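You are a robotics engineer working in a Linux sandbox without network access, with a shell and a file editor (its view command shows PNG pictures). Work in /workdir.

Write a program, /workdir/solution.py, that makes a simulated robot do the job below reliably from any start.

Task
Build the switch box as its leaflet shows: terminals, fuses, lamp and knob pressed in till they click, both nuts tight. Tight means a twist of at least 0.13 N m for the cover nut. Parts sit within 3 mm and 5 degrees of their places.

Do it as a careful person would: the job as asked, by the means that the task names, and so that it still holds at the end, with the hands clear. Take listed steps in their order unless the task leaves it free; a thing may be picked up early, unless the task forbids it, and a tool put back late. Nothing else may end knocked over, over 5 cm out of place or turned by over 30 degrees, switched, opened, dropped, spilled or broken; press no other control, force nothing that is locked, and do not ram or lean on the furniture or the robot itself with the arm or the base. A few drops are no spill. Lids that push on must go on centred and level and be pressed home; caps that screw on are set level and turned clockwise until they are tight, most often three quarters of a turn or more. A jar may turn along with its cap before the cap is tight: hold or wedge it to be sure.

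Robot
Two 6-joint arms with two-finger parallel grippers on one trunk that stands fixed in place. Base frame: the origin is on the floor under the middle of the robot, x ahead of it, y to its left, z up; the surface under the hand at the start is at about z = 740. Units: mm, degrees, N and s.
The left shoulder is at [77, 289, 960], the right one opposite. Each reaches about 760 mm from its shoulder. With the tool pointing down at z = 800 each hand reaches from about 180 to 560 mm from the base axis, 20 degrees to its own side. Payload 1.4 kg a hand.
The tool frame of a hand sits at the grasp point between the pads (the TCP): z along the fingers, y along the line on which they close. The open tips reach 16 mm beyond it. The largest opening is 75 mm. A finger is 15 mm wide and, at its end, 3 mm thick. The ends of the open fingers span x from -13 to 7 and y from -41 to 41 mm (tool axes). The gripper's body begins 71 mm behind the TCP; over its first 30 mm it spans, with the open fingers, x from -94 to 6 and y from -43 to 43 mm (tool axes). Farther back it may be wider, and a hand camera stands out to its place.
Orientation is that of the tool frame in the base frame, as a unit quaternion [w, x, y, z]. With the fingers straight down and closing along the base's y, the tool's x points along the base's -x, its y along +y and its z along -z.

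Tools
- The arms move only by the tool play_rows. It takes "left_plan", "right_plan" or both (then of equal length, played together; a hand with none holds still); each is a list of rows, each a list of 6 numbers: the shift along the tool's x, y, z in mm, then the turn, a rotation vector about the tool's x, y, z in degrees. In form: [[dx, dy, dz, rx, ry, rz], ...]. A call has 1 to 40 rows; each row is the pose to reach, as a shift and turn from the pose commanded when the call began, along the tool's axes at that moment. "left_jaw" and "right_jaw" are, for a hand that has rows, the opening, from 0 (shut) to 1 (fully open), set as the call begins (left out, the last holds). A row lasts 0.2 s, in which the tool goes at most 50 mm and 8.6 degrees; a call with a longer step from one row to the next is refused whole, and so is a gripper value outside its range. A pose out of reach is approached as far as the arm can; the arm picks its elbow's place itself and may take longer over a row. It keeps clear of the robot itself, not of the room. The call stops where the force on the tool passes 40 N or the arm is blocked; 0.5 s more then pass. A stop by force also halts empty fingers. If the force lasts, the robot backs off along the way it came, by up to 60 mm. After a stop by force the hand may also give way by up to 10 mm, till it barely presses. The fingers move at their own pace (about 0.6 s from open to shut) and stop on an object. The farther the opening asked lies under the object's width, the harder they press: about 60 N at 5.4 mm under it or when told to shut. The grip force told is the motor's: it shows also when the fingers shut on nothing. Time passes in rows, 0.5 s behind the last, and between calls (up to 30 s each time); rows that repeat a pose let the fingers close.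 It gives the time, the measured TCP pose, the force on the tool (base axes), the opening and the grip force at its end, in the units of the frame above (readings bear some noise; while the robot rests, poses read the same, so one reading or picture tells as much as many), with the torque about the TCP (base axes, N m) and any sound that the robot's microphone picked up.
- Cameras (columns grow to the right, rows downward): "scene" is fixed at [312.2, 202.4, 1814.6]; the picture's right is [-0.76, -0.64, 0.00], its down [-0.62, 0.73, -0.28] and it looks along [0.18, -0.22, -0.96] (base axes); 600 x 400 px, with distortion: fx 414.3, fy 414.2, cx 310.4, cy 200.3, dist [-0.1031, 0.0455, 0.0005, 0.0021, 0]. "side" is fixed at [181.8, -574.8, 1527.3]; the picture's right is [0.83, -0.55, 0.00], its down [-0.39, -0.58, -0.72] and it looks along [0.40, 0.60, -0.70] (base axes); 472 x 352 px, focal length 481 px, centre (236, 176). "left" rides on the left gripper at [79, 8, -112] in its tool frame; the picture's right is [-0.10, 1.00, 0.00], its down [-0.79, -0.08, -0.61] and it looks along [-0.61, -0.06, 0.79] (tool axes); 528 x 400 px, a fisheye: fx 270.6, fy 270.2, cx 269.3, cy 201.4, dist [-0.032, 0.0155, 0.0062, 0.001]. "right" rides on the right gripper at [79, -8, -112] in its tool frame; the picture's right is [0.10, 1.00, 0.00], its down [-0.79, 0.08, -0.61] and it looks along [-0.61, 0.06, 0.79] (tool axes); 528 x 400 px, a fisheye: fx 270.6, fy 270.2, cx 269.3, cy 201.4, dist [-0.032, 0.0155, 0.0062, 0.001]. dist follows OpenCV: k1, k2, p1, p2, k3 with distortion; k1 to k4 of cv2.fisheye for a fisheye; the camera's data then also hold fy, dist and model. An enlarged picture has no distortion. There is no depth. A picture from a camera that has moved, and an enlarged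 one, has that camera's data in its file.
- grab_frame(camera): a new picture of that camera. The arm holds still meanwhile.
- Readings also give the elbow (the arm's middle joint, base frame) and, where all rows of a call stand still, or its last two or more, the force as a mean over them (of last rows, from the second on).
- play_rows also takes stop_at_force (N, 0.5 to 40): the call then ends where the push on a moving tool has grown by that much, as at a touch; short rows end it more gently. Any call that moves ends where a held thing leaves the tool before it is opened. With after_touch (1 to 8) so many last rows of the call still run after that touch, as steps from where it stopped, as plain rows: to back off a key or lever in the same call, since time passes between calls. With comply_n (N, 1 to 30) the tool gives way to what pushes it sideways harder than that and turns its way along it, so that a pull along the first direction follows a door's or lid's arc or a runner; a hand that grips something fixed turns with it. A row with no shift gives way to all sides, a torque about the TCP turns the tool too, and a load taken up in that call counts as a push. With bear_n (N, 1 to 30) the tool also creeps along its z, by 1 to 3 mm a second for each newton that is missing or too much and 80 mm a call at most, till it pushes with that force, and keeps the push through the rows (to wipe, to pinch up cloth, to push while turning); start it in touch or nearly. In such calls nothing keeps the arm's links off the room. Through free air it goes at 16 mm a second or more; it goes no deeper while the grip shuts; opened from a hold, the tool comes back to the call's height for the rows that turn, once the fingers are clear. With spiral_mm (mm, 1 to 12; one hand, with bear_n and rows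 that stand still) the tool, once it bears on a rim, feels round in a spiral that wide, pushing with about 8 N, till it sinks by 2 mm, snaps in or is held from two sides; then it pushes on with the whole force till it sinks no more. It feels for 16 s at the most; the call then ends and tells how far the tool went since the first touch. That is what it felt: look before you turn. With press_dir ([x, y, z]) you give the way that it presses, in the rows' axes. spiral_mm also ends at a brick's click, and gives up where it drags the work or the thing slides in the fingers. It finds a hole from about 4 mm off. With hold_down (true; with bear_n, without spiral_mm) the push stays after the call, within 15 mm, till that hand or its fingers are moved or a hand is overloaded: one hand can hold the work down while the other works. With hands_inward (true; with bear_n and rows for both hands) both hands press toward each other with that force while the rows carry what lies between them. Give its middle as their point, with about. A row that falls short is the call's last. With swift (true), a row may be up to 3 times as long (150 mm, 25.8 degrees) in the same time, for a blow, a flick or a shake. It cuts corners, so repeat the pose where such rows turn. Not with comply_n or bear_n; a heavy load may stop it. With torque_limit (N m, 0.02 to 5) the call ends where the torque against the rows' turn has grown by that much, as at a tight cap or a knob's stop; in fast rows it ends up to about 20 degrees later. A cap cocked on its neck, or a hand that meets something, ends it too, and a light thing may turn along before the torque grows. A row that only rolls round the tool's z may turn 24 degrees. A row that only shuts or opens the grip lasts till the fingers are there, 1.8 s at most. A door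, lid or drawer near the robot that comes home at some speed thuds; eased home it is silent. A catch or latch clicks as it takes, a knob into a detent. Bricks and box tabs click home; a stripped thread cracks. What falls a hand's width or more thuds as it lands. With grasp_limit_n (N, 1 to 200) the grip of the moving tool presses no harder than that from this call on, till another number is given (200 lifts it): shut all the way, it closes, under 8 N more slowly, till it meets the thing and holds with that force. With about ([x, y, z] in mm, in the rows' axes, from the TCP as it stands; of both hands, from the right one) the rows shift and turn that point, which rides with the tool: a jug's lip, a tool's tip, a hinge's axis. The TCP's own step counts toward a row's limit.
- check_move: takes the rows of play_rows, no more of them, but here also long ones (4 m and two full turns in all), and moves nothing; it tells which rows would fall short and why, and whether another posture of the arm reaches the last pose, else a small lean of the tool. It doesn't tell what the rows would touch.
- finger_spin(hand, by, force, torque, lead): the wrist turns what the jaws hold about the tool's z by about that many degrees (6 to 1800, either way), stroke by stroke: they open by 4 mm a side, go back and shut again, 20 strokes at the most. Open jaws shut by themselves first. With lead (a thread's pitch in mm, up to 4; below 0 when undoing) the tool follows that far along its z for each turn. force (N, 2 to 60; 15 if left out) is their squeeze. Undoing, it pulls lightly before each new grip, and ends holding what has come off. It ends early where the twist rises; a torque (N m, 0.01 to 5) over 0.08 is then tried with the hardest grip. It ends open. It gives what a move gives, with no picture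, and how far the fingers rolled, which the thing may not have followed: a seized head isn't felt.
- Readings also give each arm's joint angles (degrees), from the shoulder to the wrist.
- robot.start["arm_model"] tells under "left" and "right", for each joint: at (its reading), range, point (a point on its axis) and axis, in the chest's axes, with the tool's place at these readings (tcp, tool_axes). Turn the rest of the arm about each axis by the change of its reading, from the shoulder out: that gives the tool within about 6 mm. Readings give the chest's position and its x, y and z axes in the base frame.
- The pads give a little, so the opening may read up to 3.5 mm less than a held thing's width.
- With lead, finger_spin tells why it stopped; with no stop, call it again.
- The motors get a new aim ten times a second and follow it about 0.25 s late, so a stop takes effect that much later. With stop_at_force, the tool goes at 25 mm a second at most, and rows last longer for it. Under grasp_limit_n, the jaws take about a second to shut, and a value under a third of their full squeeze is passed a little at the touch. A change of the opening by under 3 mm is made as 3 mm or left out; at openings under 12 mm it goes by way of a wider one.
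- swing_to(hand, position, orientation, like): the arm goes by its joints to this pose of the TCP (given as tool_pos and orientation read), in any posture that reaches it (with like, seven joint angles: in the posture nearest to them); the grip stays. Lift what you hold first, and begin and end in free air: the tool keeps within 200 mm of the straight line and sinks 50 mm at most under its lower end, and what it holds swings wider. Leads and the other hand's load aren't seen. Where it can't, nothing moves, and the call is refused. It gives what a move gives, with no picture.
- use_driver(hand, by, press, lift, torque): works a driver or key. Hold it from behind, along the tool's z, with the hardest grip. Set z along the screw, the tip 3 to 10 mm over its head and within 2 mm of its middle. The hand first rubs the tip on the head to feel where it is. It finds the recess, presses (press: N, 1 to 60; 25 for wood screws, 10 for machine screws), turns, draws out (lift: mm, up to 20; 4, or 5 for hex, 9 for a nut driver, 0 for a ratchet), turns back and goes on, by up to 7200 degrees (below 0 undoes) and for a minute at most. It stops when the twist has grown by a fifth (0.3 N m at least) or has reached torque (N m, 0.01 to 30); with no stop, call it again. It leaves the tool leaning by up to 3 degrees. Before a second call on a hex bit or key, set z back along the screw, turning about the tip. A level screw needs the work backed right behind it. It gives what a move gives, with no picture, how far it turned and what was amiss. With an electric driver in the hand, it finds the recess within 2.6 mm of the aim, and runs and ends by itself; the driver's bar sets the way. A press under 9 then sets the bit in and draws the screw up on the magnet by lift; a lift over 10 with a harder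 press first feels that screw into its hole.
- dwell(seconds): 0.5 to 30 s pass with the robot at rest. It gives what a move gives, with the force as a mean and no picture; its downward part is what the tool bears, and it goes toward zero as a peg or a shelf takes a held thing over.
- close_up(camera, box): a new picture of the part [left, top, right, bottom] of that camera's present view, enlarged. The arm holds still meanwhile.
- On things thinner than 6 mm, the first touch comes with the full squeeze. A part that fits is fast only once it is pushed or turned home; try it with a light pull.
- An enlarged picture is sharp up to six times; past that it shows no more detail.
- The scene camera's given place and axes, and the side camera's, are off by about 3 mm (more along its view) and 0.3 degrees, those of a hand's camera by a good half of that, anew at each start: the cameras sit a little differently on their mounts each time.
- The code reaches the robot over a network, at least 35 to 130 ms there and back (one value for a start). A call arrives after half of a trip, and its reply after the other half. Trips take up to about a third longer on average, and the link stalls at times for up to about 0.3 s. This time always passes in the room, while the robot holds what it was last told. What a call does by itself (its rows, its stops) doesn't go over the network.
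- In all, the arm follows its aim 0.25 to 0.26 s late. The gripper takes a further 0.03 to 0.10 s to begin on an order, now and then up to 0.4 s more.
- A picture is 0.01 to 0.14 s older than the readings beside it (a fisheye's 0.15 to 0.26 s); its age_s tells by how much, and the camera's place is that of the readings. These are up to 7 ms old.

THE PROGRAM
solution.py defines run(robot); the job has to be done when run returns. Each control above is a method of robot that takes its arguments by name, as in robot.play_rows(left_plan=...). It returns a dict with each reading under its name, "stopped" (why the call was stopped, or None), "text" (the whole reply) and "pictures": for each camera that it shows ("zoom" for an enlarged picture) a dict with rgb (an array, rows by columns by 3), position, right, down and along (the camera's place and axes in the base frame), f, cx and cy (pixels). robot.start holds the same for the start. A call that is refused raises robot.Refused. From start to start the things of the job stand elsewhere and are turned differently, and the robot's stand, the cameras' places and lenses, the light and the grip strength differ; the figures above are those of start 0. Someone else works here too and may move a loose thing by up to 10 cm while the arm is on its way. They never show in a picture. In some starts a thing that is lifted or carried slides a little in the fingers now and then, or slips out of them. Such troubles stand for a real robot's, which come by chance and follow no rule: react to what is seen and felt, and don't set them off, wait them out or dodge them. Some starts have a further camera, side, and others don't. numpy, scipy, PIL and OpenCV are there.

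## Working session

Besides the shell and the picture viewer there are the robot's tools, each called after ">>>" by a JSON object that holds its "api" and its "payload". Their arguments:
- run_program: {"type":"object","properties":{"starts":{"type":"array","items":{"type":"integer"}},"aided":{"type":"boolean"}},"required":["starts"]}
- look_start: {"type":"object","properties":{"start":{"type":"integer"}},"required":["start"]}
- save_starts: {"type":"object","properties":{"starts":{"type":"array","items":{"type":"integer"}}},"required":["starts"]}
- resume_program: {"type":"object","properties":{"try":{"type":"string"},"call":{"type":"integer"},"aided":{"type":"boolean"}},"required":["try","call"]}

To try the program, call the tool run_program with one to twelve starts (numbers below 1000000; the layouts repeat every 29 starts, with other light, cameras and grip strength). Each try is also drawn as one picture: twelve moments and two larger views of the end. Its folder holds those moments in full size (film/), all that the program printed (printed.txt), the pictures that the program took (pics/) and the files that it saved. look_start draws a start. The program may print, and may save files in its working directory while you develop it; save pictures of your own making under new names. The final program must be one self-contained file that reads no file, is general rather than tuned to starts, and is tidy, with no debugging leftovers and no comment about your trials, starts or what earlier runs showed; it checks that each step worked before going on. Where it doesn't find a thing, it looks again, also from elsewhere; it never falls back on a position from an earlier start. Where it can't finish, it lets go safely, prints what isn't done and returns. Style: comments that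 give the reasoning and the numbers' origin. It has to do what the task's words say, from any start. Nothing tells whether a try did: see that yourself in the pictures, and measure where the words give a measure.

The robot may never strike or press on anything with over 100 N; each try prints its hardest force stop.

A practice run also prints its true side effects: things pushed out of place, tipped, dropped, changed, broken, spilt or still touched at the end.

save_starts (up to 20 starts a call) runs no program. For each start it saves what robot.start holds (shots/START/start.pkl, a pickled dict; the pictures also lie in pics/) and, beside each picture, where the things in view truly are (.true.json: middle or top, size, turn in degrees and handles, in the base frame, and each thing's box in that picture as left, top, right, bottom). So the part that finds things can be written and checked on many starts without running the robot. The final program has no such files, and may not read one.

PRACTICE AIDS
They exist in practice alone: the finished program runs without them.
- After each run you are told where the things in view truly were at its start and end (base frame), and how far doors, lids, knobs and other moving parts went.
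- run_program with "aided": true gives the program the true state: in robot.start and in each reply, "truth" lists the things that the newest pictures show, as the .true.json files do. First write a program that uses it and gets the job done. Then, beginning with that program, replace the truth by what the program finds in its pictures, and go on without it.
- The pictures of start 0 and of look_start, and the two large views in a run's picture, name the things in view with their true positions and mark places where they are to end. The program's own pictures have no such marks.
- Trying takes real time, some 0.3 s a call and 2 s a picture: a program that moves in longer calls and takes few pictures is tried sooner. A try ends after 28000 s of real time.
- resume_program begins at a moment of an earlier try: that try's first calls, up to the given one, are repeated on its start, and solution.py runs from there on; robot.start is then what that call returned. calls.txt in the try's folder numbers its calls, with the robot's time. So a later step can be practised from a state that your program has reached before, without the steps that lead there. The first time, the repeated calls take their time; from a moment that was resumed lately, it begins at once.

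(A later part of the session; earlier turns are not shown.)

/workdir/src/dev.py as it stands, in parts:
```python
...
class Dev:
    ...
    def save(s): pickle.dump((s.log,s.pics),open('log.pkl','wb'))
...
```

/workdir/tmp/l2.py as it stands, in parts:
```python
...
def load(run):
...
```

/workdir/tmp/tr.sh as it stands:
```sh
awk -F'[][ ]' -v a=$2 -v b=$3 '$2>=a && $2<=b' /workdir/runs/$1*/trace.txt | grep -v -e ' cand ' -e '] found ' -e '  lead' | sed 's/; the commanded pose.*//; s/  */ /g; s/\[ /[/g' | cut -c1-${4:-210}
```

```bash
cd /workdir; tmp/tr.sh 035 218 280 200; echo ...; tmp/tr.sh 035 314 326 200
```

```text
[218 568s] refit grey terminal 163 0.58 0.66 [543.65 168.32 771.08] [-0.03 0.09 0.49] [-0.43 -0.27 -0.07] [26.55 26.6 28.24 -6.42 -13.38 22.49 -13.51 22.91] #47
[218 568s] INSPECT grey terminal [-0.03 0.09 0.49 -0.43 -0.27 -0.07] 0.58 
[218 568s] truth 
[218 568s] CKPT 218 fuse carrier t= 476.10 
[218 569s] PLAN fuse carrier 3.32 ['r w18 d4.0 CD30>CD30 (0.0,0.0)@-128,-209,9', 'r w42 d1.5 BD35>CD55 (0.0,0.9)'] 
[219 574s] play l 33 [49.88 -15.7 97.62 79.92 0.18 -0.1 ] [0.51 -0.89 0.93 0.49 0.52 0.53] [1.8 1.7 2. ] 54.00 
[221 579s] play r 32 [22.02 55.97 58.89 34.6 -8.39 -16.5 ] [0.42 1.52 -1.14 -0.9 -0.5 -0.41] [-6.9 -3.4 -0.2] 31.80 
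[222 581s] refit fuse carrier 171 0.07 6.43 [598.7 -96.27 759.96] [-7.68 -5.96 -1.01] [0.1 -0.12 -0.88] [-39.31 -28.72 -28.75 -38.8 -39. -33.54 -38.9 -32.69] #48
[222 581s] TROUBLE fuse carrier the fuse carrier is not where it was 
[223 585s] play r 30 [-49.91 -15.93 97.96 79.89 0.09 0. ] [-0.49 -0.65 0.55 0.7 0.53 0.42] [3. -0.7 3. ] 31.80 
[242 596s] survey box 0.80 [0.38 1.59 0.01 0. -0.01 0.16] 
[242 613s] SURVEY missing ['cover nut'] #49
[244 628s] play r 25 [20.77 35.92 66.33 57.32 -0.21 -2.4 ] [0.45 1.43 -1.26 -0.64 -0.56 -0.39] [-6. -3. -2.1] 74.80 
[245 629s] SURVEY missing ['cover nut'] #50
[246 632s] play r 18 [28.87 35.69 73.28 76.89 -8.02 49.6 ] [0.53 -1.53 0.61 0.46 -0.58 0.24] [5.9 2.4 0.8] 74.80 
[247 633s] SURVEY missing ['cover nut'] #51
[248 636s] play r 16 [12.3 35.69 75.52 48.03 2.6 6.1 ] [-0.5 -1.53 0.51 -0.3 0.63 -0.29] [4.9 2.4 0.6] 74.80 
[249 637s] SURVEY missing ['cover nut'] #52
[250 641s] play r 22 [-50.02 -15.91 97.77 80.08 -0.12 0.2 ] [-0.39 -0.66 0.76 0.51 -0.41 -0.57] [1.7 -0.8 1.5] 74.80 
[252 645s] play l 28 [-30.47 36.62 70.39 69.17 -7.79 94.71] [-0.38 1.14 -0.78 -0.47 -0.85 0.42] [-5.5 4.2 -0.7] 75.00 
[253 647s] SURVEY missing [] #53
[253 647s] PLAN fuse carrier 3.27 ['r w42 d4.0 CD10>CD10 (0.0,0.0)@-129,-210,9', 'r w42 d1.5 BD35>CD55 (0.0,0.9)'] 
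[254 652s] play l 27 [50.07 -15.83 97.8 80.13 0.08 0.01] [0.32 -0.76 0.8 0.24 0.57 -0.43] [2.6 0.6 2.1] 75.00 
[256 657s] play r 26 [22.3 53.22 60.59 57.68 -7.3 -45.5 ] [0.25 1.5 -1.36 -0.75 -0.39 -0.26] [-6.5 -3.4 -0.2] 55.80 
[257 657s] refit fuse carrier 188 0.64 1.20 [507.64 -103.45 761.6 ] [-1.69 1.28 0.63] [0.23 0.55 -0.58] [35.01 35.68 35.45 35.16 -11.4 14.27 13.89 12.8 ] #54
[258 659s] play r 9 [22.5 56.98 61.79 53.8 -6.6 -45.8 ] [0.49 1.57 0.05 -0.3 0.4 -0.56] [0.3 -0.3 2.1] 55.80 
[258 659s] settle 0 [-0.12 0.91 -0.06 -0.03 0.04 -0.03] 
[259 660s] play r 9 [22.57 58.56 63.18 50.8 -6.61 -45.9 ] [0.49 1.56 0.41 -0.51 0.42 -0.51] [0.1 -0.2 1.7] 55.80 
[259 660s] settle 0 [0.06 0.47 -0.75 -0.03 0.04 -0.01] 
[259 660s] at grasp [-0.47 0.7 -1.51 -0.07 0.11 -0.03] 
[260 663s] play r 1 [22.58 58.57 63.18 50.8 -6.61 -45.9 ] [0.47 1.56 0.4 -0.5 0.41 -0.51] [-1.4 -1.6 3.7] 41.00 
[260 663s] shut 41.00 60.30 
[261 667s] play r 11 [22.53 54.16 59.15 58.67 -6.49 -45.91] [0.43 -2.05 -0.43 0.14 0.29 -0.4 ] [1.9 0.2 -1.8] 41.00 
[262 671s] play r 15 [29.67 32.33 96.42 50.5 -10.11 -91.1 ] [0.44 -1.63 0.66 -0.64 -0.44 -0.32] [4. 2.1 -1.1] 41.00 
[263 672s] grip fuse carrier 41.00 147 0.54 0.81 [-1.36 0.09 0.9 -0.42 -0.48 -0.55] #55
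[264 676s] play r 12 [29.82 37.96 100.7 40.61 -9.69 -91.6 ] [0.39 1.16 0.25 -0.35 0.54 -0.4 ] [-1.1 -0.9 1. ] 41.00 
[264 676s] settle 0 [0.06 0.12 0.34 0.06 -0.02 -0.01] 
[265 679s] play r 5 [29.71 38.54 100.68 40.62 -9.8 -91.5 ] [0.11 1.77 -0.19 0.01 0.16 -0.1 ] [-1.4 -0.7 4.9] 41.00 
[265 679s] laid [0.28 0.48 -0.24 0.08 0.14 -0.17] [-1.4 -0.7 4.9] 
[266 681s] play r 2 [29.68 38.51 100.6 40.79 -9.81 -91.5 ] [0.01 -0.1 -0.12 -0.17 0.07 0. ] [-2. -2. -1.2] 41.00 
[267 681s] play r 1 [29.73 38.49 100.6 40.7 -9.88 -91.6 ] [-0.04 -0.09 -0.12 -0.08 0.15 0.1 ] [0. 0.5 0.4] 56.00 
[268 683s] play r 11 [29.58 32.3 96.19 50.99 -9.81 -91.5 ] [0.11 -1.39 -0.85 0.49 0.07 0. ] [0.8 -0.6 -1.3] 56.00 
[269 685s] play r 13 [11.58 46.71 88.16 57.47 32.89 -69.31] [-0.45 1.15 -0.95 0.67 0.6 0.42] [-5.9 0.9 1.3] 56.00 
[270 686s] refit fuse carrier 139 0.82 1.84 [396.11 -90.31 762.48] [-2.16 0.62 1.5 ] [0.47 0.17 -0.69] [48.44 48.42 48.42 48.42 -21.53 20.8 20.8 20.8 ] #56
[271 688s] play r 9 [11.39 50.77 90.79 50.71 33.31 -69.8 ] [-0.44 1.27 0.35 -0.33 0.86 -0.37] [-1. 0.4 2.2] 56.00 
[271 688s] settle 0 [-0.23 0.07 0.26 0.08 0.07 -0.1 ] 
[272 689s] play r 8 [11.38 53.04 90.99 47.97 33.28 -70.1 ] [-0.4 1.39 0.4 -0.14 0.88 -0.19] [-0.7 0.5 2. ] 56.00 
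[272 689s] settle 0 [-0.58 -0. 0.36 0.08 0.1 0.03] 
[272 689s] at grasp [-0.75 0.07 0.73 0.21 0.25 0.07] 
[273 692s] play r 1 [11.33 53.1 90.99 48. 33.41 -70.1 ] [-0.36 1.33 0.39 -0.16 0.75 -0.19] [-0.9 0.2 2.8] 41.00 
[273 692s] shut 41.00 59.80 
[274 696s] play r 11 [11.31 46.2 89.4 56.6 33.4 -70. ] [-0.34 -1.85 -0.56 0.34 0.65 -0.29] [-1.2 0.7 -2.6] 41.00 
[275 704s] play r 28 [28.53 57.8 56.9 28.3 44.71 33.5 ] [2.17 5.83 -5.01 -3.18 1.76 9.07] [-7. -3.9 -0.4] 41.00 
[276 706s] play r 7 [30.29 62.01 53.39 25.59 45.39 42.1 ] [0.41 1.62 -1.5 -0.46 1.08 0.47] [-4.8 -3.6 -0.6] 41.00 
[277 707s] grip fuse carrier 41.00 154 0.66 1.28 [-0.17 -0.19 0.17 0.21 6.24 -0.02] #57
[277 707s] TROUBLE fuse carrier the fuse carrier has slid too far in the fingers 
[278 715s] play r 29 [13.15 44.98 86.32 55.32 34.09 -63.09] [-1.78 2.36 3.69 1.92 -1.03 -7.09] [3.1 0.5 -0.3] 41.00 
[279 717s] play r 7 [11.89 46.12 89.48 56.37 33.59 -70.01] [-0.52 1.22 0.53 0.88 -0.54 -0.17] [-0.5 0.1 1.8] 41.00 
[280 722s] play r 15 [11.52 53.13 90.92 48.41 33.4 -69.9 ] [-0.54 1.27 0.44 -0.41 -0.52 0.38] [-0.8 -0.2 2.9] 41.00 
...
[314 792s] SURVEY missing [] #62
[314 793s] PLAN fuse carrier 2.69 ['r w42 d1.5 BD35>CD55 (0.0,0.9)'] 
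[315 797s] play l 28 [50.19 -15.62 97.47 79.99 -0.01 -0.4 ] [0.2 -0.97 1.15 0.36 0.65 -0.03] [2.7 1.5 2.2] 75.00 
[317 801s] play r 22 [11.27 45.93 89.51 56.9 32.68 -69.5 ] [0.39 1.4 -1.21 -0.21 0.76 -0.28] [-4.3 -1.5 1.2] 56.00 
[318 802s] refit fuse carrier 156 0.75 2.48 [395.04 -89.62 762.62] [-1.63 2.07 1.66] [-0.49 -0.41 -0.26] [9.57 42.1 4.43 9.41 -22.18 20.45 20.39 19.45] #63
[319 804s] play r 9 [12.13 49.93 91.69 50.18 32.6 -70.4 ] [0.43 1.27 0.27 -0.36 -0.53 -0.33] [0. -0.6 0.8] 56.00 
[319 804s] settle 0 [0.13 0.17 0.13 -0.03 -0.07 0.05] 
[320 805s] play r 8 [12.2 52.29 91.72 47.72 32.5 -70.4 ] [0.32 1.3 0.24 -0.45 -0.52 -0.34] [0.5 -0.6 1.8] 56.00 
[320 805s] settle 0 [0.07 -0.04 0.01 -0.02 -0.02 0. ] 
[320 805s] at grasp [0.14 -0.09 0.01 -0.04 -0.06 0.01] 
[321 807s] play r 1 [12.2 52.27 91.79 47.6 32.51 -70.5 ] [0.32 1.31 0.17 -0.33 -0.52 -0.23] [-0.9 -1.7 3.9] 41.00 
[321 807s] shut 41.00 60.40 
[322 811s] play r 11 [12.19 45.13 90.22 56.1 32.29 -70.6 ] [0.33 -1.63 -0.78 0.56 -0.3 -0.13] [-0.3 -0.1 -2.2] 41.00 
[323 819s] play r 27 [28.95 57.41 57.29 28.78 44. 32.9 ] [2.22 6.32 -5.79 -3.03 2.15 9.89] [-7.1 -4.5 0.2] 41.00 
[324 821s] play r 7 [30.66 62.63 51.81 27.1 45.09 42.6 ] [0.5 1.11 -0.32 -1.35 1.07 0.19] [-6.7 -2.7 -0.1] 41.00 
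[325 822s] grip fuse carrier 41.00 153 0.63 1.01 [0.06 -0.1 0.07 -0.09 5.78 -0.18] #64
[325 822s] TROUBLE fuse carrier the fuse carrier has slid too far in the fingers 
[326 831s] play r 29 [13.37 44.17 86.99 54.81 33.1 -63.4 ] [-1.67 2.28 3.71 1.95 -1. -7.23] [1.4 0.5 0.1] 41.00 
```

```bash
cd /workdir; cat tmp/g1.py; python3 tmp/g1.py 035 fuse; cat tmp/raw.py tmp/p2.py; cat tmp/edit1.py
```

```text
import sys,re;sys.path.insert(0,'/workdir/lib')
from devtools import *
import things,hands
from hands import PADS
run=glob.glob(f'/workdir/runs/{sys.argv[1]}*')[0]
L=open(run+'/trace.txt').read().split('\n')
def nums(s): return np.array([float(x) for x in s.split()])
G0=None
for l in L:
    if '] shut ' in l: G0=None;print('--- pick')
    m=re.search(r'\] grip (.*?) ([\d.]+) (\d+) ([\d.]+) ([\d.]+) \[(.*?)\]\s+#(\d+)',l)
    if m and (len(sys.argv)<3 or any(a in m[1] for a in sys.argv[2:])):
        w,v,items=load_dbg(f'{run}/dbg/{int(m[7]):03d}.pkl');nm,T=items[0];kind=getattr(things,nm.upper());sh=kind.shape
        tool=v.screens[0][1];G=inv(tool)@T
        if G0 is None: G0=inv(shift(PADS)@twist(nums(m[6]))@shift(-PADS))@G
        los=unit(T[:3,3]-v.T[:3,3]);out=[]
        def rep(T2):
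            d=apply(T2,kind.foot)-apply(tool@G0,kind.foot)
            return f"los {d@los:5.1f} dz {d[2]:5.1f} sw {rvec(inv(tool)@T2@inv(G0))[1]:4.1f}"
        out.append(rep(T))
        for sw in (0.7,6):
            sp=spread_in(inv(G0)@shift(PADS),(3,.5,3,.7,sw,.7))
            f=max((Fit([v],sh,s,sp,prior=tool@G0) for s in (T,tool@G0)),key=lambda f:f.found)
            out.append(rep(f.T)+f" f {f.found:.2f} sd {np.sqrt(los@T[:3,:3]@f.spread[:3,:3]@T[:3,:3].T@los):.1f}")
        print(m[7],m[1][:10],f"el {np.degrees(np.arcsin(-los[2])):.0f}",' | '.join(out));last=m[1]
    m=re.search(r'\] landed \[(.*?)\] \[(.*?)\]',l)
    if m and G0 is not None: print('      landed',nums(m[1]),nums(m[2])[:3])
--- pick
--- pick
--- pick
--- pick
--- pick
--- pick
--- pick
--- pick
--- pick
55 fuse carri el 48 los   1.6 dz  -0.8 sw -0.5 | los   1.3 dz  -0.6 sw -0.3 f 0.53 sd 0.4 | los   1.5 dz  -0.7 sw -0.4 f 0.54 sd 0.3
--- pick
57 fuse carri el 3 los  -2.1 dz  -0.1 sw  6.2 | los  -0.2 dz   0.5 sw  0.4 f 0.76 sd 0.3 | los  -2.1 dz  -0.1 sw  6.2 f 0.66 sd 0.3
--- pick
64 fuse carri el 3 los  -2.1 dz  -0.3 sw  5.8 | los  -1.0 dz   0.2 sw  0.8 f 0.71 sd 0.3 | los  -2.1 dz  -0.3 sw  5.8 f 0.63 sd 0.4
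--- pick
71 fuse carri el 79 los  -3.2 dz   3.0 sw  0.7 | los  -3.1 dz   3.0 sw  0.7 f 0.88 sd 0.4 | los  -3.2 dz   3.0 sw  0.7 f 0.88 sd 0.4
--- pick
74 fuse carri el 7 los  -1.1 dz   1.9 sw  0.9 | los  -1.0 dz   1.9 sw  0.8 f 0.67 sd 0.5 | los  -1.0 dz   1.9 sw  0.9 f 0.68 sd 0.5
77 fuse carri el 7 los  -0.5 dz   2.0 sw  0.8 | los  -0.5 dz   2.0 sw  0.8 f 0.88 sd 0.8 | los  -0.6 dz  -0.1 sw  1.8 f 0.89 sd 0.8
      landed [ 0.  0. -0.] [ 0.59 -1.3  -9.71]
79 fuse carri el 7 los  -0.7 dz   2.0 sw  0.9 | los  -0.6 dz   2.0 sw  0.8 f 0.89 sd 1.1 | los  -0.7 dz   2.0 sw  0.9 f 0.89 sd 1.1
      landed [-1.2  -0.07  0.  ] [ 1.05 -0.6  -8.99]
--- pick
83 fuse carri el 21 los  -0.8 dz   2.6 sw  0.0 | los  -0.8 dz   2.6 sw  0.0 f 0.64 sd 0.4 | los  -0.8 dz   2.6 sw  0.0 f 0.63 sd 0.4
--- pick
85 fuse carri el 84 los  -3.1 dz   2.9 sw -0.8 | los  -2.4 dz   2.3 sw  0.7 f 0.87 sd 0.4 | los  -3.1 dz   2.9 sw -0.8 f 0.91 sd 0.4
--- pick
88 fuse carri el 14 los   0.1 dz   2.1 sw  0.9 | los   0.2 dz   2.1 sw  0.9 f 0.58 sd 0.4 | los   0.1 dz   2.1 sw  0.9 f 0.59 sd 0.4
91 fuse carri el 13 los  -0.2 dz   2.1 sw  0.9 | los  -0.2 dz   2.1 sw  0.9 f 0.68 sd 0.5 | los  -0.4 dz   2.2 sw  1.0 f 0.68 sd 0.5
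      landed [ 0.  0. -0.] [  0.39  -0.43 -10.16]
93 fuse carri el 13 los  -0.1 dz   2.1 sw  1.0 | los  -0.1 dz   2.1 sw  0.9 f 0.70 sd 0.5 | los  -0.2 dz   2.1 sw  1.0 f 0.70 sd 0.5
      landed [-1.2  -0.07  0.  ] [ 1.04  0.35 -9.62]
95 fuse carri el 13 los  -0.2 dz   2.1 sw  1.0 | los  -0.2 dz   2.1 sw  0.9 f 0.70 sd 0.5 | los  -0.3 dz   2.1 sw  1.0 f 0.70 sd 0.5
      landed [ 1.2   0.07 -0.  ] [ -0.67  -0.4  -10.11]
97 fuse carri el 13 los  -0.1 dz   2.1 sw  1.0 | los  -0.1 dz   2.1 sw  1.0 f 0.70 sd 0.5 | los  -0.2 dz   2.1 sw  1.0 f 0.70 sd 0.5
      landed [-0.  0.  0.] [-0.62 -0.14 -9.59]
99 fuse carri el 13 los  -0.2 dz   2.1 sw  1.1 | los  -0.2 dz   2.1 sw  1.0 f 0.68 sd 0.5 | los  -0.3 dz   2.1 sw  1.1 f 0.69 sd 0.5
      landed [ 0.04 -0.6  -0.  ] [ 0.37 -0.1  -9.36]
101 fuse carri el 13 los  -0.3 dz   2.1 sw  1.1 | los  -0.2 dz   2.1 sw  1.0 f 0.68 sd 0.5 | los  -0.4 dz   2.1 sw  1.1 f 0.68 sd 0.5
      landed [-0.04  0.6   0.  ] [ 0.06 -0.41 -9.66]
103 fuse carri el 13 los  -0.4 dz   2.1 sw  1.1 | los  -0.2 dz   2.1 sw  1.0 f 0.69 sd 0.5 | los  -0.4 dz   2.1 sw  1.1 f 0.69 sd 0.5
      landed [ 0.  0. -0.] [-0.11  0.11 -9.86]
105 fuse carri el 13 los  -0.4 dz   2.1 sw  1.1 | los  -0.2 dz   2.1 sw  1.0 f 0.70 sd 0.5 | los  -0.3 dz   2.1 sw  1.1 f 0.71 sd 0.5
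      landed [-2.4  -0.15  0.  ] [ 1.73 -0.39 -9.32]
--- pick
--- pick
--- pick
--- pick
--- pick
--- pick
--- pick
--- pick
import sys;sys.path.insert(0,'/workdir/lib')
from devtools import *
# raw.py RUN size overlay ids...: crops round the fitted item
run=glob.glob(f'/workdir/runs/{sys.argv[1]}*')[0];S=int(sys.argv[2]);ov=int(sys.argv[3]);ims=[]
import things
for n in sys.argv[4:]:
    w,v,items=load_dbg(f'{run}/dbg/{int(n):03d}.pkl');nm,T=items[0];sh=getattr(things,nm) if nm.isupper() else getattr(things,nm.upper()).shape
    uv=v.project(apply(T,sh.corners));c=(uv.min(0)+uv.max(0))/2;h=np.ptp(uv,axis=0).max()/2*1.2;k=S/2/h
    v2=View(dict(rgb=cv2.warpAffine(v.rgb,np.array([[k,0,S/2-k*c[0]],[0,k,S/2-k*c[1]]]),(S,S),flags=cv2.INTER_CUBIC),f=v.f*k,cx=(v.centre[0]-c[0])*k+S/2+.5,cy=(v.centre[1]-c[1])*k+S/2+.5),v.T,v.screens)
    v2.rgb=(255*(v2.rgb/255.)**.6).astype(np.uint8)
    ims.append(draw(v2,[(sh,T)] if ov else []))
sheet(ims,min(len(ims),1400//S))
"""Plans the whole job offline on the stored benches."""
import sys,time;sys.path.insert(0,'/workdir/lib')
from devtools import *
from job import *
import tracing
B=pickle.load(open('/workdir/tmp/benches.pkl','rb'))
def shove(self,part,a,b):
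    d=(b-a)[:3,3];part.shoves+=1;part.T=shift(unit(d)*(norm(d)-45))@part.T
Hand.shove=shove;Hand.park=lambda s:0
class R(FakeRobot): Refused=KeyError
for i in [int(a) for a in sys.argv[1:] if a.isdigit()] or range(29):
    j=Job(R(i));b=j.bench
    if i in B: b.board,b.box,ps=B[i]
    else: tb=truth_bench(truth_of(i));b.board=b.box=tb.box;ps=[(p.name,p.T) for p in tb.parts]
    ps=list(ps)
    for p in b.parts:
        k=[n for n,(name,T) in enumerate(ps) if name==p.name][0];p.T=ps.pop(k)[1]
    out=[];tot=0;t0=time.time()
    for p,seat in j.steps:
        t=time.time()
        pl=None
        for _ in range(4):
            try: pl=j.plan(p.name,seat,[]);break
            except Mishap as e: out.append(f'  {e}')
        if not pl: continue
        tot+=len(pl);worst=max(max(m.costs[0],m.costs[1]-(0 if not m.last else .6)) for m in pl)
        extra=''
        if seat.fastening=='thread': e=j.hands[pl[-1].arm].stroke_ends(seat,pl[-1]);extra=f' stroke {e[0]-e[1]:.0f}'
        if '-v' in sys.argv or len(pl)>3 or worst>0.9 or extra and e[0]-e[1]<100: out.append(f"   {p.name[:8]} {time.time()-t:.1f}s "+' | '.join(describe(m,b.box) for m in pl)+extra)
        q=pl[0].part;q.T=b.box@seat.T;q.seated=True
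    print(i,'moves',tot,f'{time.time()-t0:.0f}s',*['\n'+o for o in out],flush=True)
def sub(path,*pairs):
    s=open(path).read()
    for a,b in zip(pairs[::2],pairs[1::2]):
        assert s.count(a)==1,(path,s.count(a),a)
        s=s.replace(a,b)
    open(path,'w').write(s)
def cut(path,start,end,new):
    s=open(path).read();assert s.count(start)==1,(start,s.count(start));a=s.index(start);b=s.index(end,a) if end else len(s)
    open(path,'w').write(s[:a]+new+s[b:])
```

```bash
cd /workdir; python3 tmp/raw.py 035 460 0 57 91 77; cp tmp/m.png tmp/m0.png; python3 tmp/raw.py 035 460 1 57 91 77; python3 -c "
from PIL import Image
a,b=Image.open('tmp/m0.png'),Image.open('tmp/m.png');c=Image.new('RGB',(a.width,a.height*2));c.paste(a,(0,0));c.paste(b,(0,a.height));c.save('tmp/m.png')"
```

```text
(no output)
```

View /workdir/tmp/m.png

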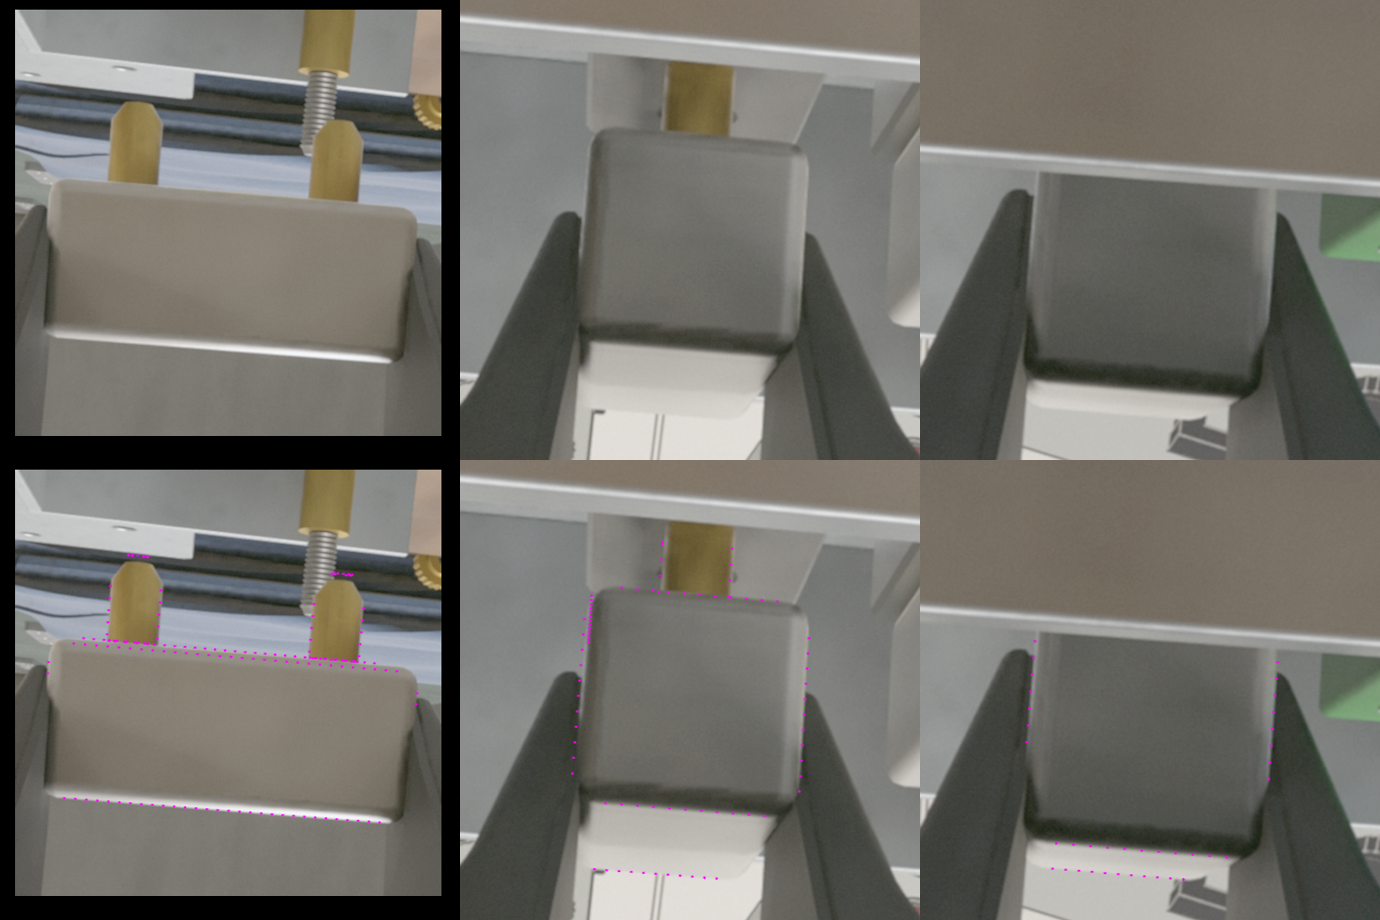

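```bash
cd /workdir; cat lib/shapes.py; python3 - <<'E'
import json,glob
t=json.load(open(glob.glob('/workdir/shots/0/pics/*scene.true.json')[0]))
t=t if isinstance(t,list) else t['things']
for x in t: print(x['name'],x.get('size'))
E
```

```text
from geometry import *

# ----------------------------------------------------------------------------------------------------
# Shapes
# ----------------------------------------------------------------------------------------------------


class Shape:
    """A thing as convex solids (to hide and to collide) and as edges (to be found in pictures)."""

    def __init__(self, step):
        self.step = step
        self.hulls, self.rods, self.soft, self.rounding, self.tones = [], [], [], {}, {}
        self.points, self.tangents = np.zeros((0, 3)), np.zeros((0, 3))

    def paint(self, tone):
        """Gives the solid that was added last a colour of its own."""
        self.tones[len(self.hulls) - 1] = tone

    def add_edge(self, points, tangents):
        self.points = np.vstack([self.points, points])
        self.tangents = np.vstack([self.tangents, tangents])

    def line(self, *corners):
        for a, b in zip(np.array(corners[:-1], float), np.array(corners[1:], float)):
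            n = max(1, round(norm(b - a) / self.step - 0.13))
            self.add_edge(a + np.outer((np.arange(n) + 0.5) / n, b - a), np.tile(unit(b - a), (n, 1)))

    def circle(self, x, y, z, r):
        a = np.linspace(0, 2 * np.pi, max(12, int(2 * np.pi * r / self.step)), endpoint=False)
        self.add_edge(np.c_[x + r * np.cos(a), y + r * np.sin(a), z + 0 * a], np.c_[-np.sin(a), np.cos(a), 0 * a])

    def prism(self, outline, axis, low, high, edges='lhs'):
        """A convex outline drawn out along an axis, with edges at its (l)ow end, (h)igh end and (s)ides."""
        ends = [np.insert(np.array(outline, float), axis, v, axis=1) for v in (low, high)]
        self.hulls.append(np.vstack(ends))
        for key, ring in zip('lh', ends):
            if key in edges:
                self.line(*ring, ring[0])
        if 's' in edges:
            for a, b in zip(*ends):
                self.line(a, b)

    def block(self, x0, x1, y0, y1, z0, z1, edges='lhs', cut=0.0):
        self.prism(rectangle(x0, x1, y0, y1, cut), 2, z0, z1, edges)

    def soft_block(self, low, high, r):
        """A block whose edges are rounded with radius r."""
        self.block(*np.c_[low, high].ravel(), '')
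        self.rounding[len(self.hulls) - 1] = 0.35 * r
        middle, half, axes = np.add(low, high) / 2, np.subtract(high, low) / 2 - r, np.eye(3)
        for k, a, b in itertools.product(range(3), (-1, 1), (-1, 1)):
            a, b = a * axes[k - 1], b * axes[k - 2]
            for t in np.linspace(-half[k], half[k], round(2 * half[k] / self.step - 0.13) + 2)[1:-1]:
                self.soft.append([middle + (a + b) * half + t * axes[k], axes[k], a * r, b * r])

    def rod(self, x, y, r, z0, z1, edges='lhs', ribs=0.0):
        """A rod along z. Ribs stand out by so much, and make its outline wider."""
        a = np.arange(12) * np.pi / 6
        self.prism(np.c_[x + r * np.cos(a), y + r * np.sin(a)], 2, z0, z1, '')
        for key, z in zip('lh', (z0, z1)):
            if key in edges:
                self.circle(x, y, z, r)
        if 's' in edges:
            self.rods.append((x, y, r + ribs, z0, z1))

    def dome(self, r, z0, z1, rounding):
        """A rod round the z axis whose upper edge is rounded."""
        self.rods.append((0, 0, r, z0, z1 - rounding))
        outs = np.array([rot(Z * a) @ X for a in np.arange(0, 360, 360 / int(2 * np.pi * r / self.step))])
        self.soft += [[out * (r - rounding) + Z * (z1 - rounding), np.cross(Z, out), out * rounding, Z * rounding]
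                      for out in outs]
        rings = ((r, z0), (r, z1 - rounding), (r - 0.3 * rounding, z1 - 0.3 * rounding), (r - rounding, z1))
        self.hulls.append(np.array([rot(Z * a) @ (x, 0, z) for x, z in rings for a in range(0, 360, 30)]))

    def done(self):
        faces = [np.unique(ConvexHull(h).equations.round(5), axis=0) for h in self.hulls]
        most = max(len(f) for f in faces)
        self.planes = np.array([np.vstack([f] + [f[:1]] * (most - len(f))) for f in faces], np.float32)
        self.rounding = np.array([[self.rounding.get(i, 0)] for i in range(len(faces))], np.float32)
        self.corners = np.vstack(self.hulls)
        self.low, self.high = self.corners.min(axis=0), self.corners.max(axis=0)
        self.soft = np.reshape(self.soft, (-1, 4, 3))
        return self

    def edges(self, eye):
        """Points and tangents of all edges, with the outlines of round parts as seen from `eye`."""
        points, tangents = [self.points], [self.tangents]
        if len(self.soft):
            # A rounded edge shows where the view grazes it; a tight one also between two faces that are seen.
            core, along, a, b = self.soft.transpose(1, 0, 2)
            facing = [((eye - core - n) * n).sum(axis=1) > 0 for n in (a, b)]
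            graze = unit(np.cross(along, eye - core))
            graze *= np.sign((graze * (a + b)).sum(axis=1, keepdims=True))
            out = np.where((facing[0] != facing[1])[:, None], graze, unit(a + b) * (norm(a) < 1.6)[:, None])
            points.append(core + out * norm(a)[:, None])
            tangents.append(along)
        for x, y, r, z0, z1 in self.rods:
            n = max(2, round((z1 - z0) / self.step - 0.13))
            z = z0 + (np.arange(n) + 0.5) / n * (z1 - z0)
            toward = np.arctan2(eye[1] - y, eye[0] - x)
            aside = np.arccos(r / max(np.hypot(eye[0] - x, eye[1] - y), r))
            for a in (toward - aside, toward + aside):
                points.append(np.c_[x + r * np.cos(a) + 0 * z, y + r * np.sin(a) + 0 * z, z])
                tangents.append(np.tile(Z, (n, 1)))
        return np.vstack(points), np.vstack(tangents)

    def hides(self, points, eye, grow=-0.12):
        """Which points the solids, grown by `grow`, hide from `eye`."""
        normal, offset = self.planes[..., :3], self.planes[..., 3] + self.rounding - np.float32(grow)
        start = (normal @ eye.astype(np.float32) + offset)[..., None]
        rate = normal @ (points - eye).astype(np.float32).T
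        t = -start / np.where(np.abs(rate) < 1e-6, np.float32(1e-6), rate)
        enter = np.where(rate <= -1e-6, t, 0).max(axis=1)
        leave = np.where(rate > -1e-6, t, 1).min(axis=1)
        return (enter < np.minimum(leave, 1)).any(axis=0)

    def distance(self, points):
        """Each point's distance from the nearest solid (below 0 inside; too small off corners)."""
        heights = self.planes[..., :3] @ np.asarray(points, np.float32).T + self.planes[..., 3:]
        return heights.max(axis=1).min(axis=0)

    def top(self, points):
        """The height of the highest solid over or under each point (-inf beside them all)."""
        sides = self.planes[..., :2] @ np.asarray(points, np.float32)[:, :2].T + self.planes[..., 3:]
        up = self.planes[..., 2:3]
        z = np.where(up > 0.01, -sides / np.maximum(up, 0.01), np.inf).min(axis=1)
        return np.where((sides + up * z[:, None]).max(axis=1) < 0.05, z, -np.inf).max(axis=0)

    def skin(self):
        """Points on the solids' edges, at most 4 mm apart."""
        pairs = [h[list(pair)] for h in self.hulls for face in ConvexHull(h).simplices
                 for pair in itertools.combinations(face, 2)]
        points = np.vstack([np.linspace(a, b, int(norm(b - a) / 4) + 2) for a, b in pairs])
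        return points[np.unique((points / 2).round(), axis=0, return_index=True)[1]]
cable grommet [13.0, 28.0, 25.0]
cable grommet [13.0, 28.0, 25.0]
cover panel [185.0, 120.0, 24.0]
grey terminal [14.0, 40.0, 28.0]
blue terminal [14.0, 40.0, 28.0]
green terminal [14.0, 40.0, 28.0]
fuse carrier [18.0, 42.0, 28.0]
cover nut [22.0, 22.0, 15.0]
fuse carrier [18.0, 42.0, 28.0]
cover nut [22.0, 22.0, 15.0]
pilot lamp [22.0, 22.0, 32.0]
fluted knob [28.0, 28.0, 16.0]
switch box [183.0, 118.0, 58.0]
assembly board [660.0, 320.0, 24.0]
```

```bash
cd /workdir; python3 tmp/g1.py 034 fuse | grep -v pick; python3 tmp/g1.py 034 terminal | grep -v pick;  python3 tmp/g1.py 035 terminal | grep -v pick; cat lib/devtools.py
```

```text
54 fuse carri el 32 los   4.0 dz  -1.6 sw  0.8 | los   3.4 dz  -1.2 sw  0.6 f 0.72 sd 0.4 | los   3.4 dz  -1.3 sw  0.8 f 0.73 sd 0.4
56 fuse carri el 5 los   0.7 dz   1.6 sw -1.2 | los  -0.1 dz   1.6 sw -1.1 f 0.83 sd 0.3 | los   0.0 dz   1.6 sw -1.2 f 0.86 sd 0.3
59 fuse carri el 6 los   0.8 dz   1.5 sw -1.3 | los  -0.2 dz   1.6 sw  0.0 f 0.96 sd 3.0 | los   0.4 dz   1.5 sw -1.3 f 0.93 sd 3.0
60 fuse carri el 5 los   0.9 dz   1.5 sw -1.2 | los   0.1 dz   1.5 sw -1.1 f 0.84 sd 0.3 | los   0.2 dz   1.5 sw -1.2 f 0.86 sd 0.3
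63 fuse carri el 6 los   0.9 dz   1.5 sw -1.3 | los  -0.1 dz   1.6 sw  0.0 f 0.96 sd 3.0 | los  -0.6 dz   1.5 sw  1.1 f 0.94 sd 3.0
64 fuse carri el 6 los   0.6 dz   1.5 sw -1.1 | los  -1.2 dz   1.7 sw -0.5 f 0.75 sd 0.4 | los   0.2 dz   1.5 sw -1.2 f 0.84 sd 0.3
67 fuse carri el 6 los   0.7 dz   1.5 sw -1.2 | los  -0.1 dz   1.6 sw  0.0 f 0.96 sd 3.0 | los  -0.5 dz   1.5 sw  1.0 f 0.93 sd 3.0
      landed [0.6 0.  0. ] [ 1.19  0.32 -8.33]
71 fuse carri el 81 los   1.8 dz  -2.0 sw -1.4 | los   1.5 dz  -1.7 sw -0.1 f 0.71 sd 0.4 | los   1.1 dz  -1.4 sw -1.7 f 0.88 sd 0.7
74 fuse carri el 24 los  -1.9 dz   1.6 sw  0.2 | los  -2.5 dz   1.7 sw  0.1 f 0.68 sd 0.4 | los  -2.5 dz   1.7 sw  0.1 f 0.68 sd 0.4
77 fuse carri el 25 los  -2.4 dz   1.7 sw  0.2 | los  -2.8 dz   1.9 sw  0.2 f 0.74 sd 0.4 | los  -3.0 dz   1.9 sw  0.2 f 0.75 sd 0.4
      landed [0. 0. 0.] [ 0.36  0.21 -9.24]
15 green term el 78 los  -0.6 dz   0.5 sw  0.8 | los   4.1 dz  -4.2 sw -0.7 f 0.69 sd 0.5 | los  -0.6 dz   0.5 sw  0.9 f 0.65 sd 0.5
17 green term el 33 los   0.4 dz   0.1 sw  1.6 | los   0.4 dz   0.1 sw  1.3 f 0.77 sd 0.2 | los   0.4 dz   0.1 sw  1.6 f 0.79 sd 0.2
20 green term el 33 los   0.6 dz  -0.1 sw  1.6 | los   0.6 dz  -0.1 sw  1.4 f 0.74 sd 0.2 | los   0.6 dz  -0.1 sw  1.6 f 0.75 sd 0.2
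      landed [0. 0. 0.] [-0.02 -1.08 -5.73]
24 blue termi el 56 los   0.5 dz  -0.4 sw  1.6 | los   0.3 dz   0.0 sw -1.0 f 0.80 sd 0.2 | los   0.5 dz  -0.4 sw  1.6 f 0.78 sd 0.2
26 blue termi el 5 los  -0.3 dz  -1.1 sw  0.2 | los  -0.3 dz  -1.1 sw  0.1 f 0.86 sd 0.2 | los  -0.3 dz  -1.1 sw  0.5 f 0.85 sd 0.3
28 blue termi el 60 los   2.1 dz  -1.4 sw  1.1 | los   1.9 dz  -1.2 sw  0.9 f 0.72 sd 0.4 | los   2.1 dz  -1.4 sw  1.0 f 0.74 sd 0.4
31 blue termi el 58 los   2.6 dz  -1.7 sw  1.0 | los   2.0 dz  -1.2 sw  0.8 f 0.68 sd 0.6 | los   2.0 dz  -1.2 sw  1.1 f 0.69 sd 0.6
      landed [0. 0. 0.] [-0.45  0.28 -8.59]
33 blue termi el 58 los   4.2 dz  -2.7 sw -0.1 | los   3.7 dz  -2.4 sw  0.1 f 0.71 sd 0.9 | los   3.6 dz  -2.3 sw  0.2 f 0.71 sd 1.1
      landed [-0.  -0.6 -0. ] [ 0.08  0.57 -8.17]
35 blue termi el 59 los   4.4 dz  -3.0 sw -0.3 | los   3.7 dz  -2.4 sw  0.1 f 0.71 sd 0.9 | los   3.6 dz  -2.3 sw  0.2 f 0.71 sd 1.1
      landed [0.  0.6 0. ] [-0.26 -0.93 -7.28]
43 grey termi el 17 los   0.6 dz  -0.4 sw  0.7 | los   0.6 dz  -0.4 sw  0.7 f 0.78 sd 0.4 | los   0.6 dz  -0.4 sw  0.7 f 0.78 sd 0.4
45 grey termi el 5 los  -1.8 dz   0.4 sw  0.2 | los  -1.8 dz   0.4 sw  0.1 f 0.89 sd 0.2 | los  -1.8 dz   0.4 sw  0.2 f 0.89 sd 0.2
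47 grey termi el 36 los  -2.1 dz   0.3 sw  1.3 | los  -2.1 dz   0.4 sw  1.1 f 0.68 sd 0.2 | los  -2.1 dz   0.3 sw  1.3 f 0.68 sd 0.2
50 grey termi el 35 los  -1.3 dz   0.2 sw -1.5 | los  -1.3 dz  -0.1 sw  1.3 f 0.65 sd 0.3 | los  -1.3 dz  -0.2 sw  1.5 f 0.66 sd 0.3
      landed [0. 0. 0.] [ 0.5  -0.06 -2.74]
18 green term el 54 los   1.1 dz  -0.2 sw  2.0 | los   1.0 dz   0.1 sw -1.0 f 0.74 sd 0.2 | los   1.1 dz  -0.2 sw  2.0 f 0.71 sd 0.2
20 green term el 5 los  -0.9 dz  -3.5 sw  0.4 | los  -0.8 dz  -3.5 sw  0.3 f 0.83 sd 0.2 | los  -0.9 dz  -3.5 sw  0.4 f 0.83 sd 0.2
22 green term el 58 los   1.3 dz  -0.5 sw  1.3 | los   1.1 dz  -0.3 sw  1.1 f 0.75 sd 0.4 | los   1.3 dz  -0.5 sw  1.3 f 0.76 sd 0.4
25 green term el 56 los   1.9 dz  -0.9 sw  1.2 | los   1.3 dz  -0.4 sw  1.0 f 0.73 sd 0.4 | los   1.6 dz  -0.6 sw  1.1 f 0.73 sd 0.4
      landed [0. 0. 0.] [ 0.29 -0.45 -4.61]
29 blue termi el 60 los   0.0 dz   0.2 sw -0.8 | los   0.0 dz   0.2 sw -0.7 f 0.86 sd 0.2 | los   0.0 dz   0.2 sw -0.8 f 0.86 sd 0.2
31 blue termi el 4 los  -0.9 dz  -0.1 sw  0.0 | los  -0.9 dz  -0.1 sw  0.0 f 0.89 sd 0.2 | los  -0.9 dz  -0.1 sw  0.0 f 0.89 sd 0.2
33 blue termi el 59 los   1.4 dz  -0.9 sw  1.1 | los   1.2 dz  -0.7 sw  1.0 f 0.72 sd 0.4 | los   1.4 dz  -0.9 sw  1.2 f 0.73 sd 0.4
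36 blue termi el 58 los   0.8 dz  -1.0 sw  4.2 | los   4.0 dz  -2.8 sw  0.3 f 0.69 sd 0.7 | los   0.6 dz  -0.4 sw  2.0 f 0.69 sd 0.6
      landed [0. 0. 0.] [ 1.6   0.04 -3.25]
40 grey termi el 78 los   0.7 dz  -0.9 sw  1.1 | los   5.3 dz  -5.4 sw -0.4 f 0.58 sd 0.5 | los   0.8 dz  -0.9 sw  1.1 f 0.61 sd 0.5
42 grey termi el 35 los  -0.7 dz   0.5 sw  1.6 | los  -0.8 dz   0.6 sw  1.4 f 0.74 sd 0.2 | los  -0.7 dz   0.5 sw  1.6 f 0.75 sd 0.2
45 grey termi el 34 los   0.6 dz   0.3 sw -1.5 | los   0.7 dz   0.2 sw -1.2 f 0.62 sd 0.3 | los   0.6 dz   0.3 sw -1.5 f 0.66 sd 0.3
      landed [0. 0. 0.] [ 1.04  0.11 -3.67]
import sys,json,glob,pickle,time
from things import *
from PIL import Image
np.set_printoptions(precision=2,suppress=True,linewidth=200)
KINDS={'cover panel':COVER,'cable grommet':GROMMET,'cover nut':NUT,'fuse carrier':FUSE,'pilot lamp':LAMP,'fluted knob':KNOB,'grey terminal':TERMINAL,'blue terminal':TERMINAL,'green terminal':TERMINAL}
TONES={'cover panel':'pale','cable grommet':'dark','cover nut':'brass','fuse carrier':'pale','pilot lamp':'red','fluted knob':'dark','grey terminal':'pale','blue terminal':'blue','green terminal':'green'}
def truth_of(i):
    th={}
    for f in glob.glob(f'/workdir/shots/{i%29}/pics/*.true.json'):
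        for t in json.load(open(f))['things']: th[(t['name'],tuple(t['centre']))]=t
    return list(th.values())
def truth_bench(th):
    c=[t for t in th if t['name']=='switch box'][0]['centre'];B=shift([c[0],c[1],752]);parts=[]
    for t in th:
        if t['name'] in KINDS:
            k=KINDS[t['name']];T=shift(t['centre'])@turn(Z*(t['yaw']+90))@turn(X*t['tilt'])
            if k is COVER: T=shift([t['centre'][0],t['centre'][1],767])
            parts.append(Part(t['name'],k,TONES[t['name']],T))
    return Bench(parts,B,B)
class FakeRobot:
    def __init__(s,i): s.start=pickle.load(open(f'/workdir/shots/{i}/start.pkl','rb'))
def draw(view,items,scale=1,gain=1.0):
    im=np.clip(cv2.resize(view.rgb,None,fx=scale,fy=scale,interpolation=cv2.INTER_CUBIC)*gain,0,255).astype(np.uint8)
    for it in items:
        sh,T=it[:2];col=it[2] if len(it)>2 else (255,0,255)
        p,t=view.visible(sh,T)
        for u,v in (view.project(apply(T,p))+.5)*scale-.5:
            cv2.circle(im,(int(u*16),int(v*16)),10,col,-1,cv2.LINE_AA,4)
    return im
def sheet(ims,cols,name='/workdir/tmp/m.png'):
    h=max(i.shape[0] for i in ims);w=max(i.shape[1] for i in ims)
    W=np.zeros((h*((len(ims)+cols-1)//cols),w*cols,3),np.uint8)
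    for i,m in enumerate(ims): W[(i//cols)*h:(i//cols)*h+m.shape[0],(i%cols)*w:(i%cols)*w+m.shape[1]]=m
    Image.fromarray(W).save(name)
def describe(m,B):
    def tl(T):
        T=T@m.grasp;return f"{'CD' if T[2,0]<0 else 'BD'}{angle(T[:3,2],-Z):.0f}"
    e=inv(B)@m.end
    return f"{m.arm.hand[0]} w{m.width:.0f} d{m.part.kind.depths[m.index]} {tl(m.start)}>{tl(m.end)} ({m.costs[0]:.1f},{m.costs[1]:.1f})"+('' if m.last else f"@{e[0,3]:.0f},{e[1,3]:.0f},{e[2,3]:.0f}")

def load_dbg(f):
    import things
    d=pickle.load(open(f,'rb'))
    def sh(n,w=0): return gripper_shape(round(w)) if n=='gripper' else getattr(things,n) if n.isupper() else getattr(things,n.upper()).shape
    v=View(dict(rgb=d['rgb'],f=d['f'],cx=d['centre'][0]+.5,cy=d['centre'][1]+.5),d['T'],[(sh(n,w),T,g) for n,T,g,w in d['screens']])
    return d['what'],v,d['items']
```

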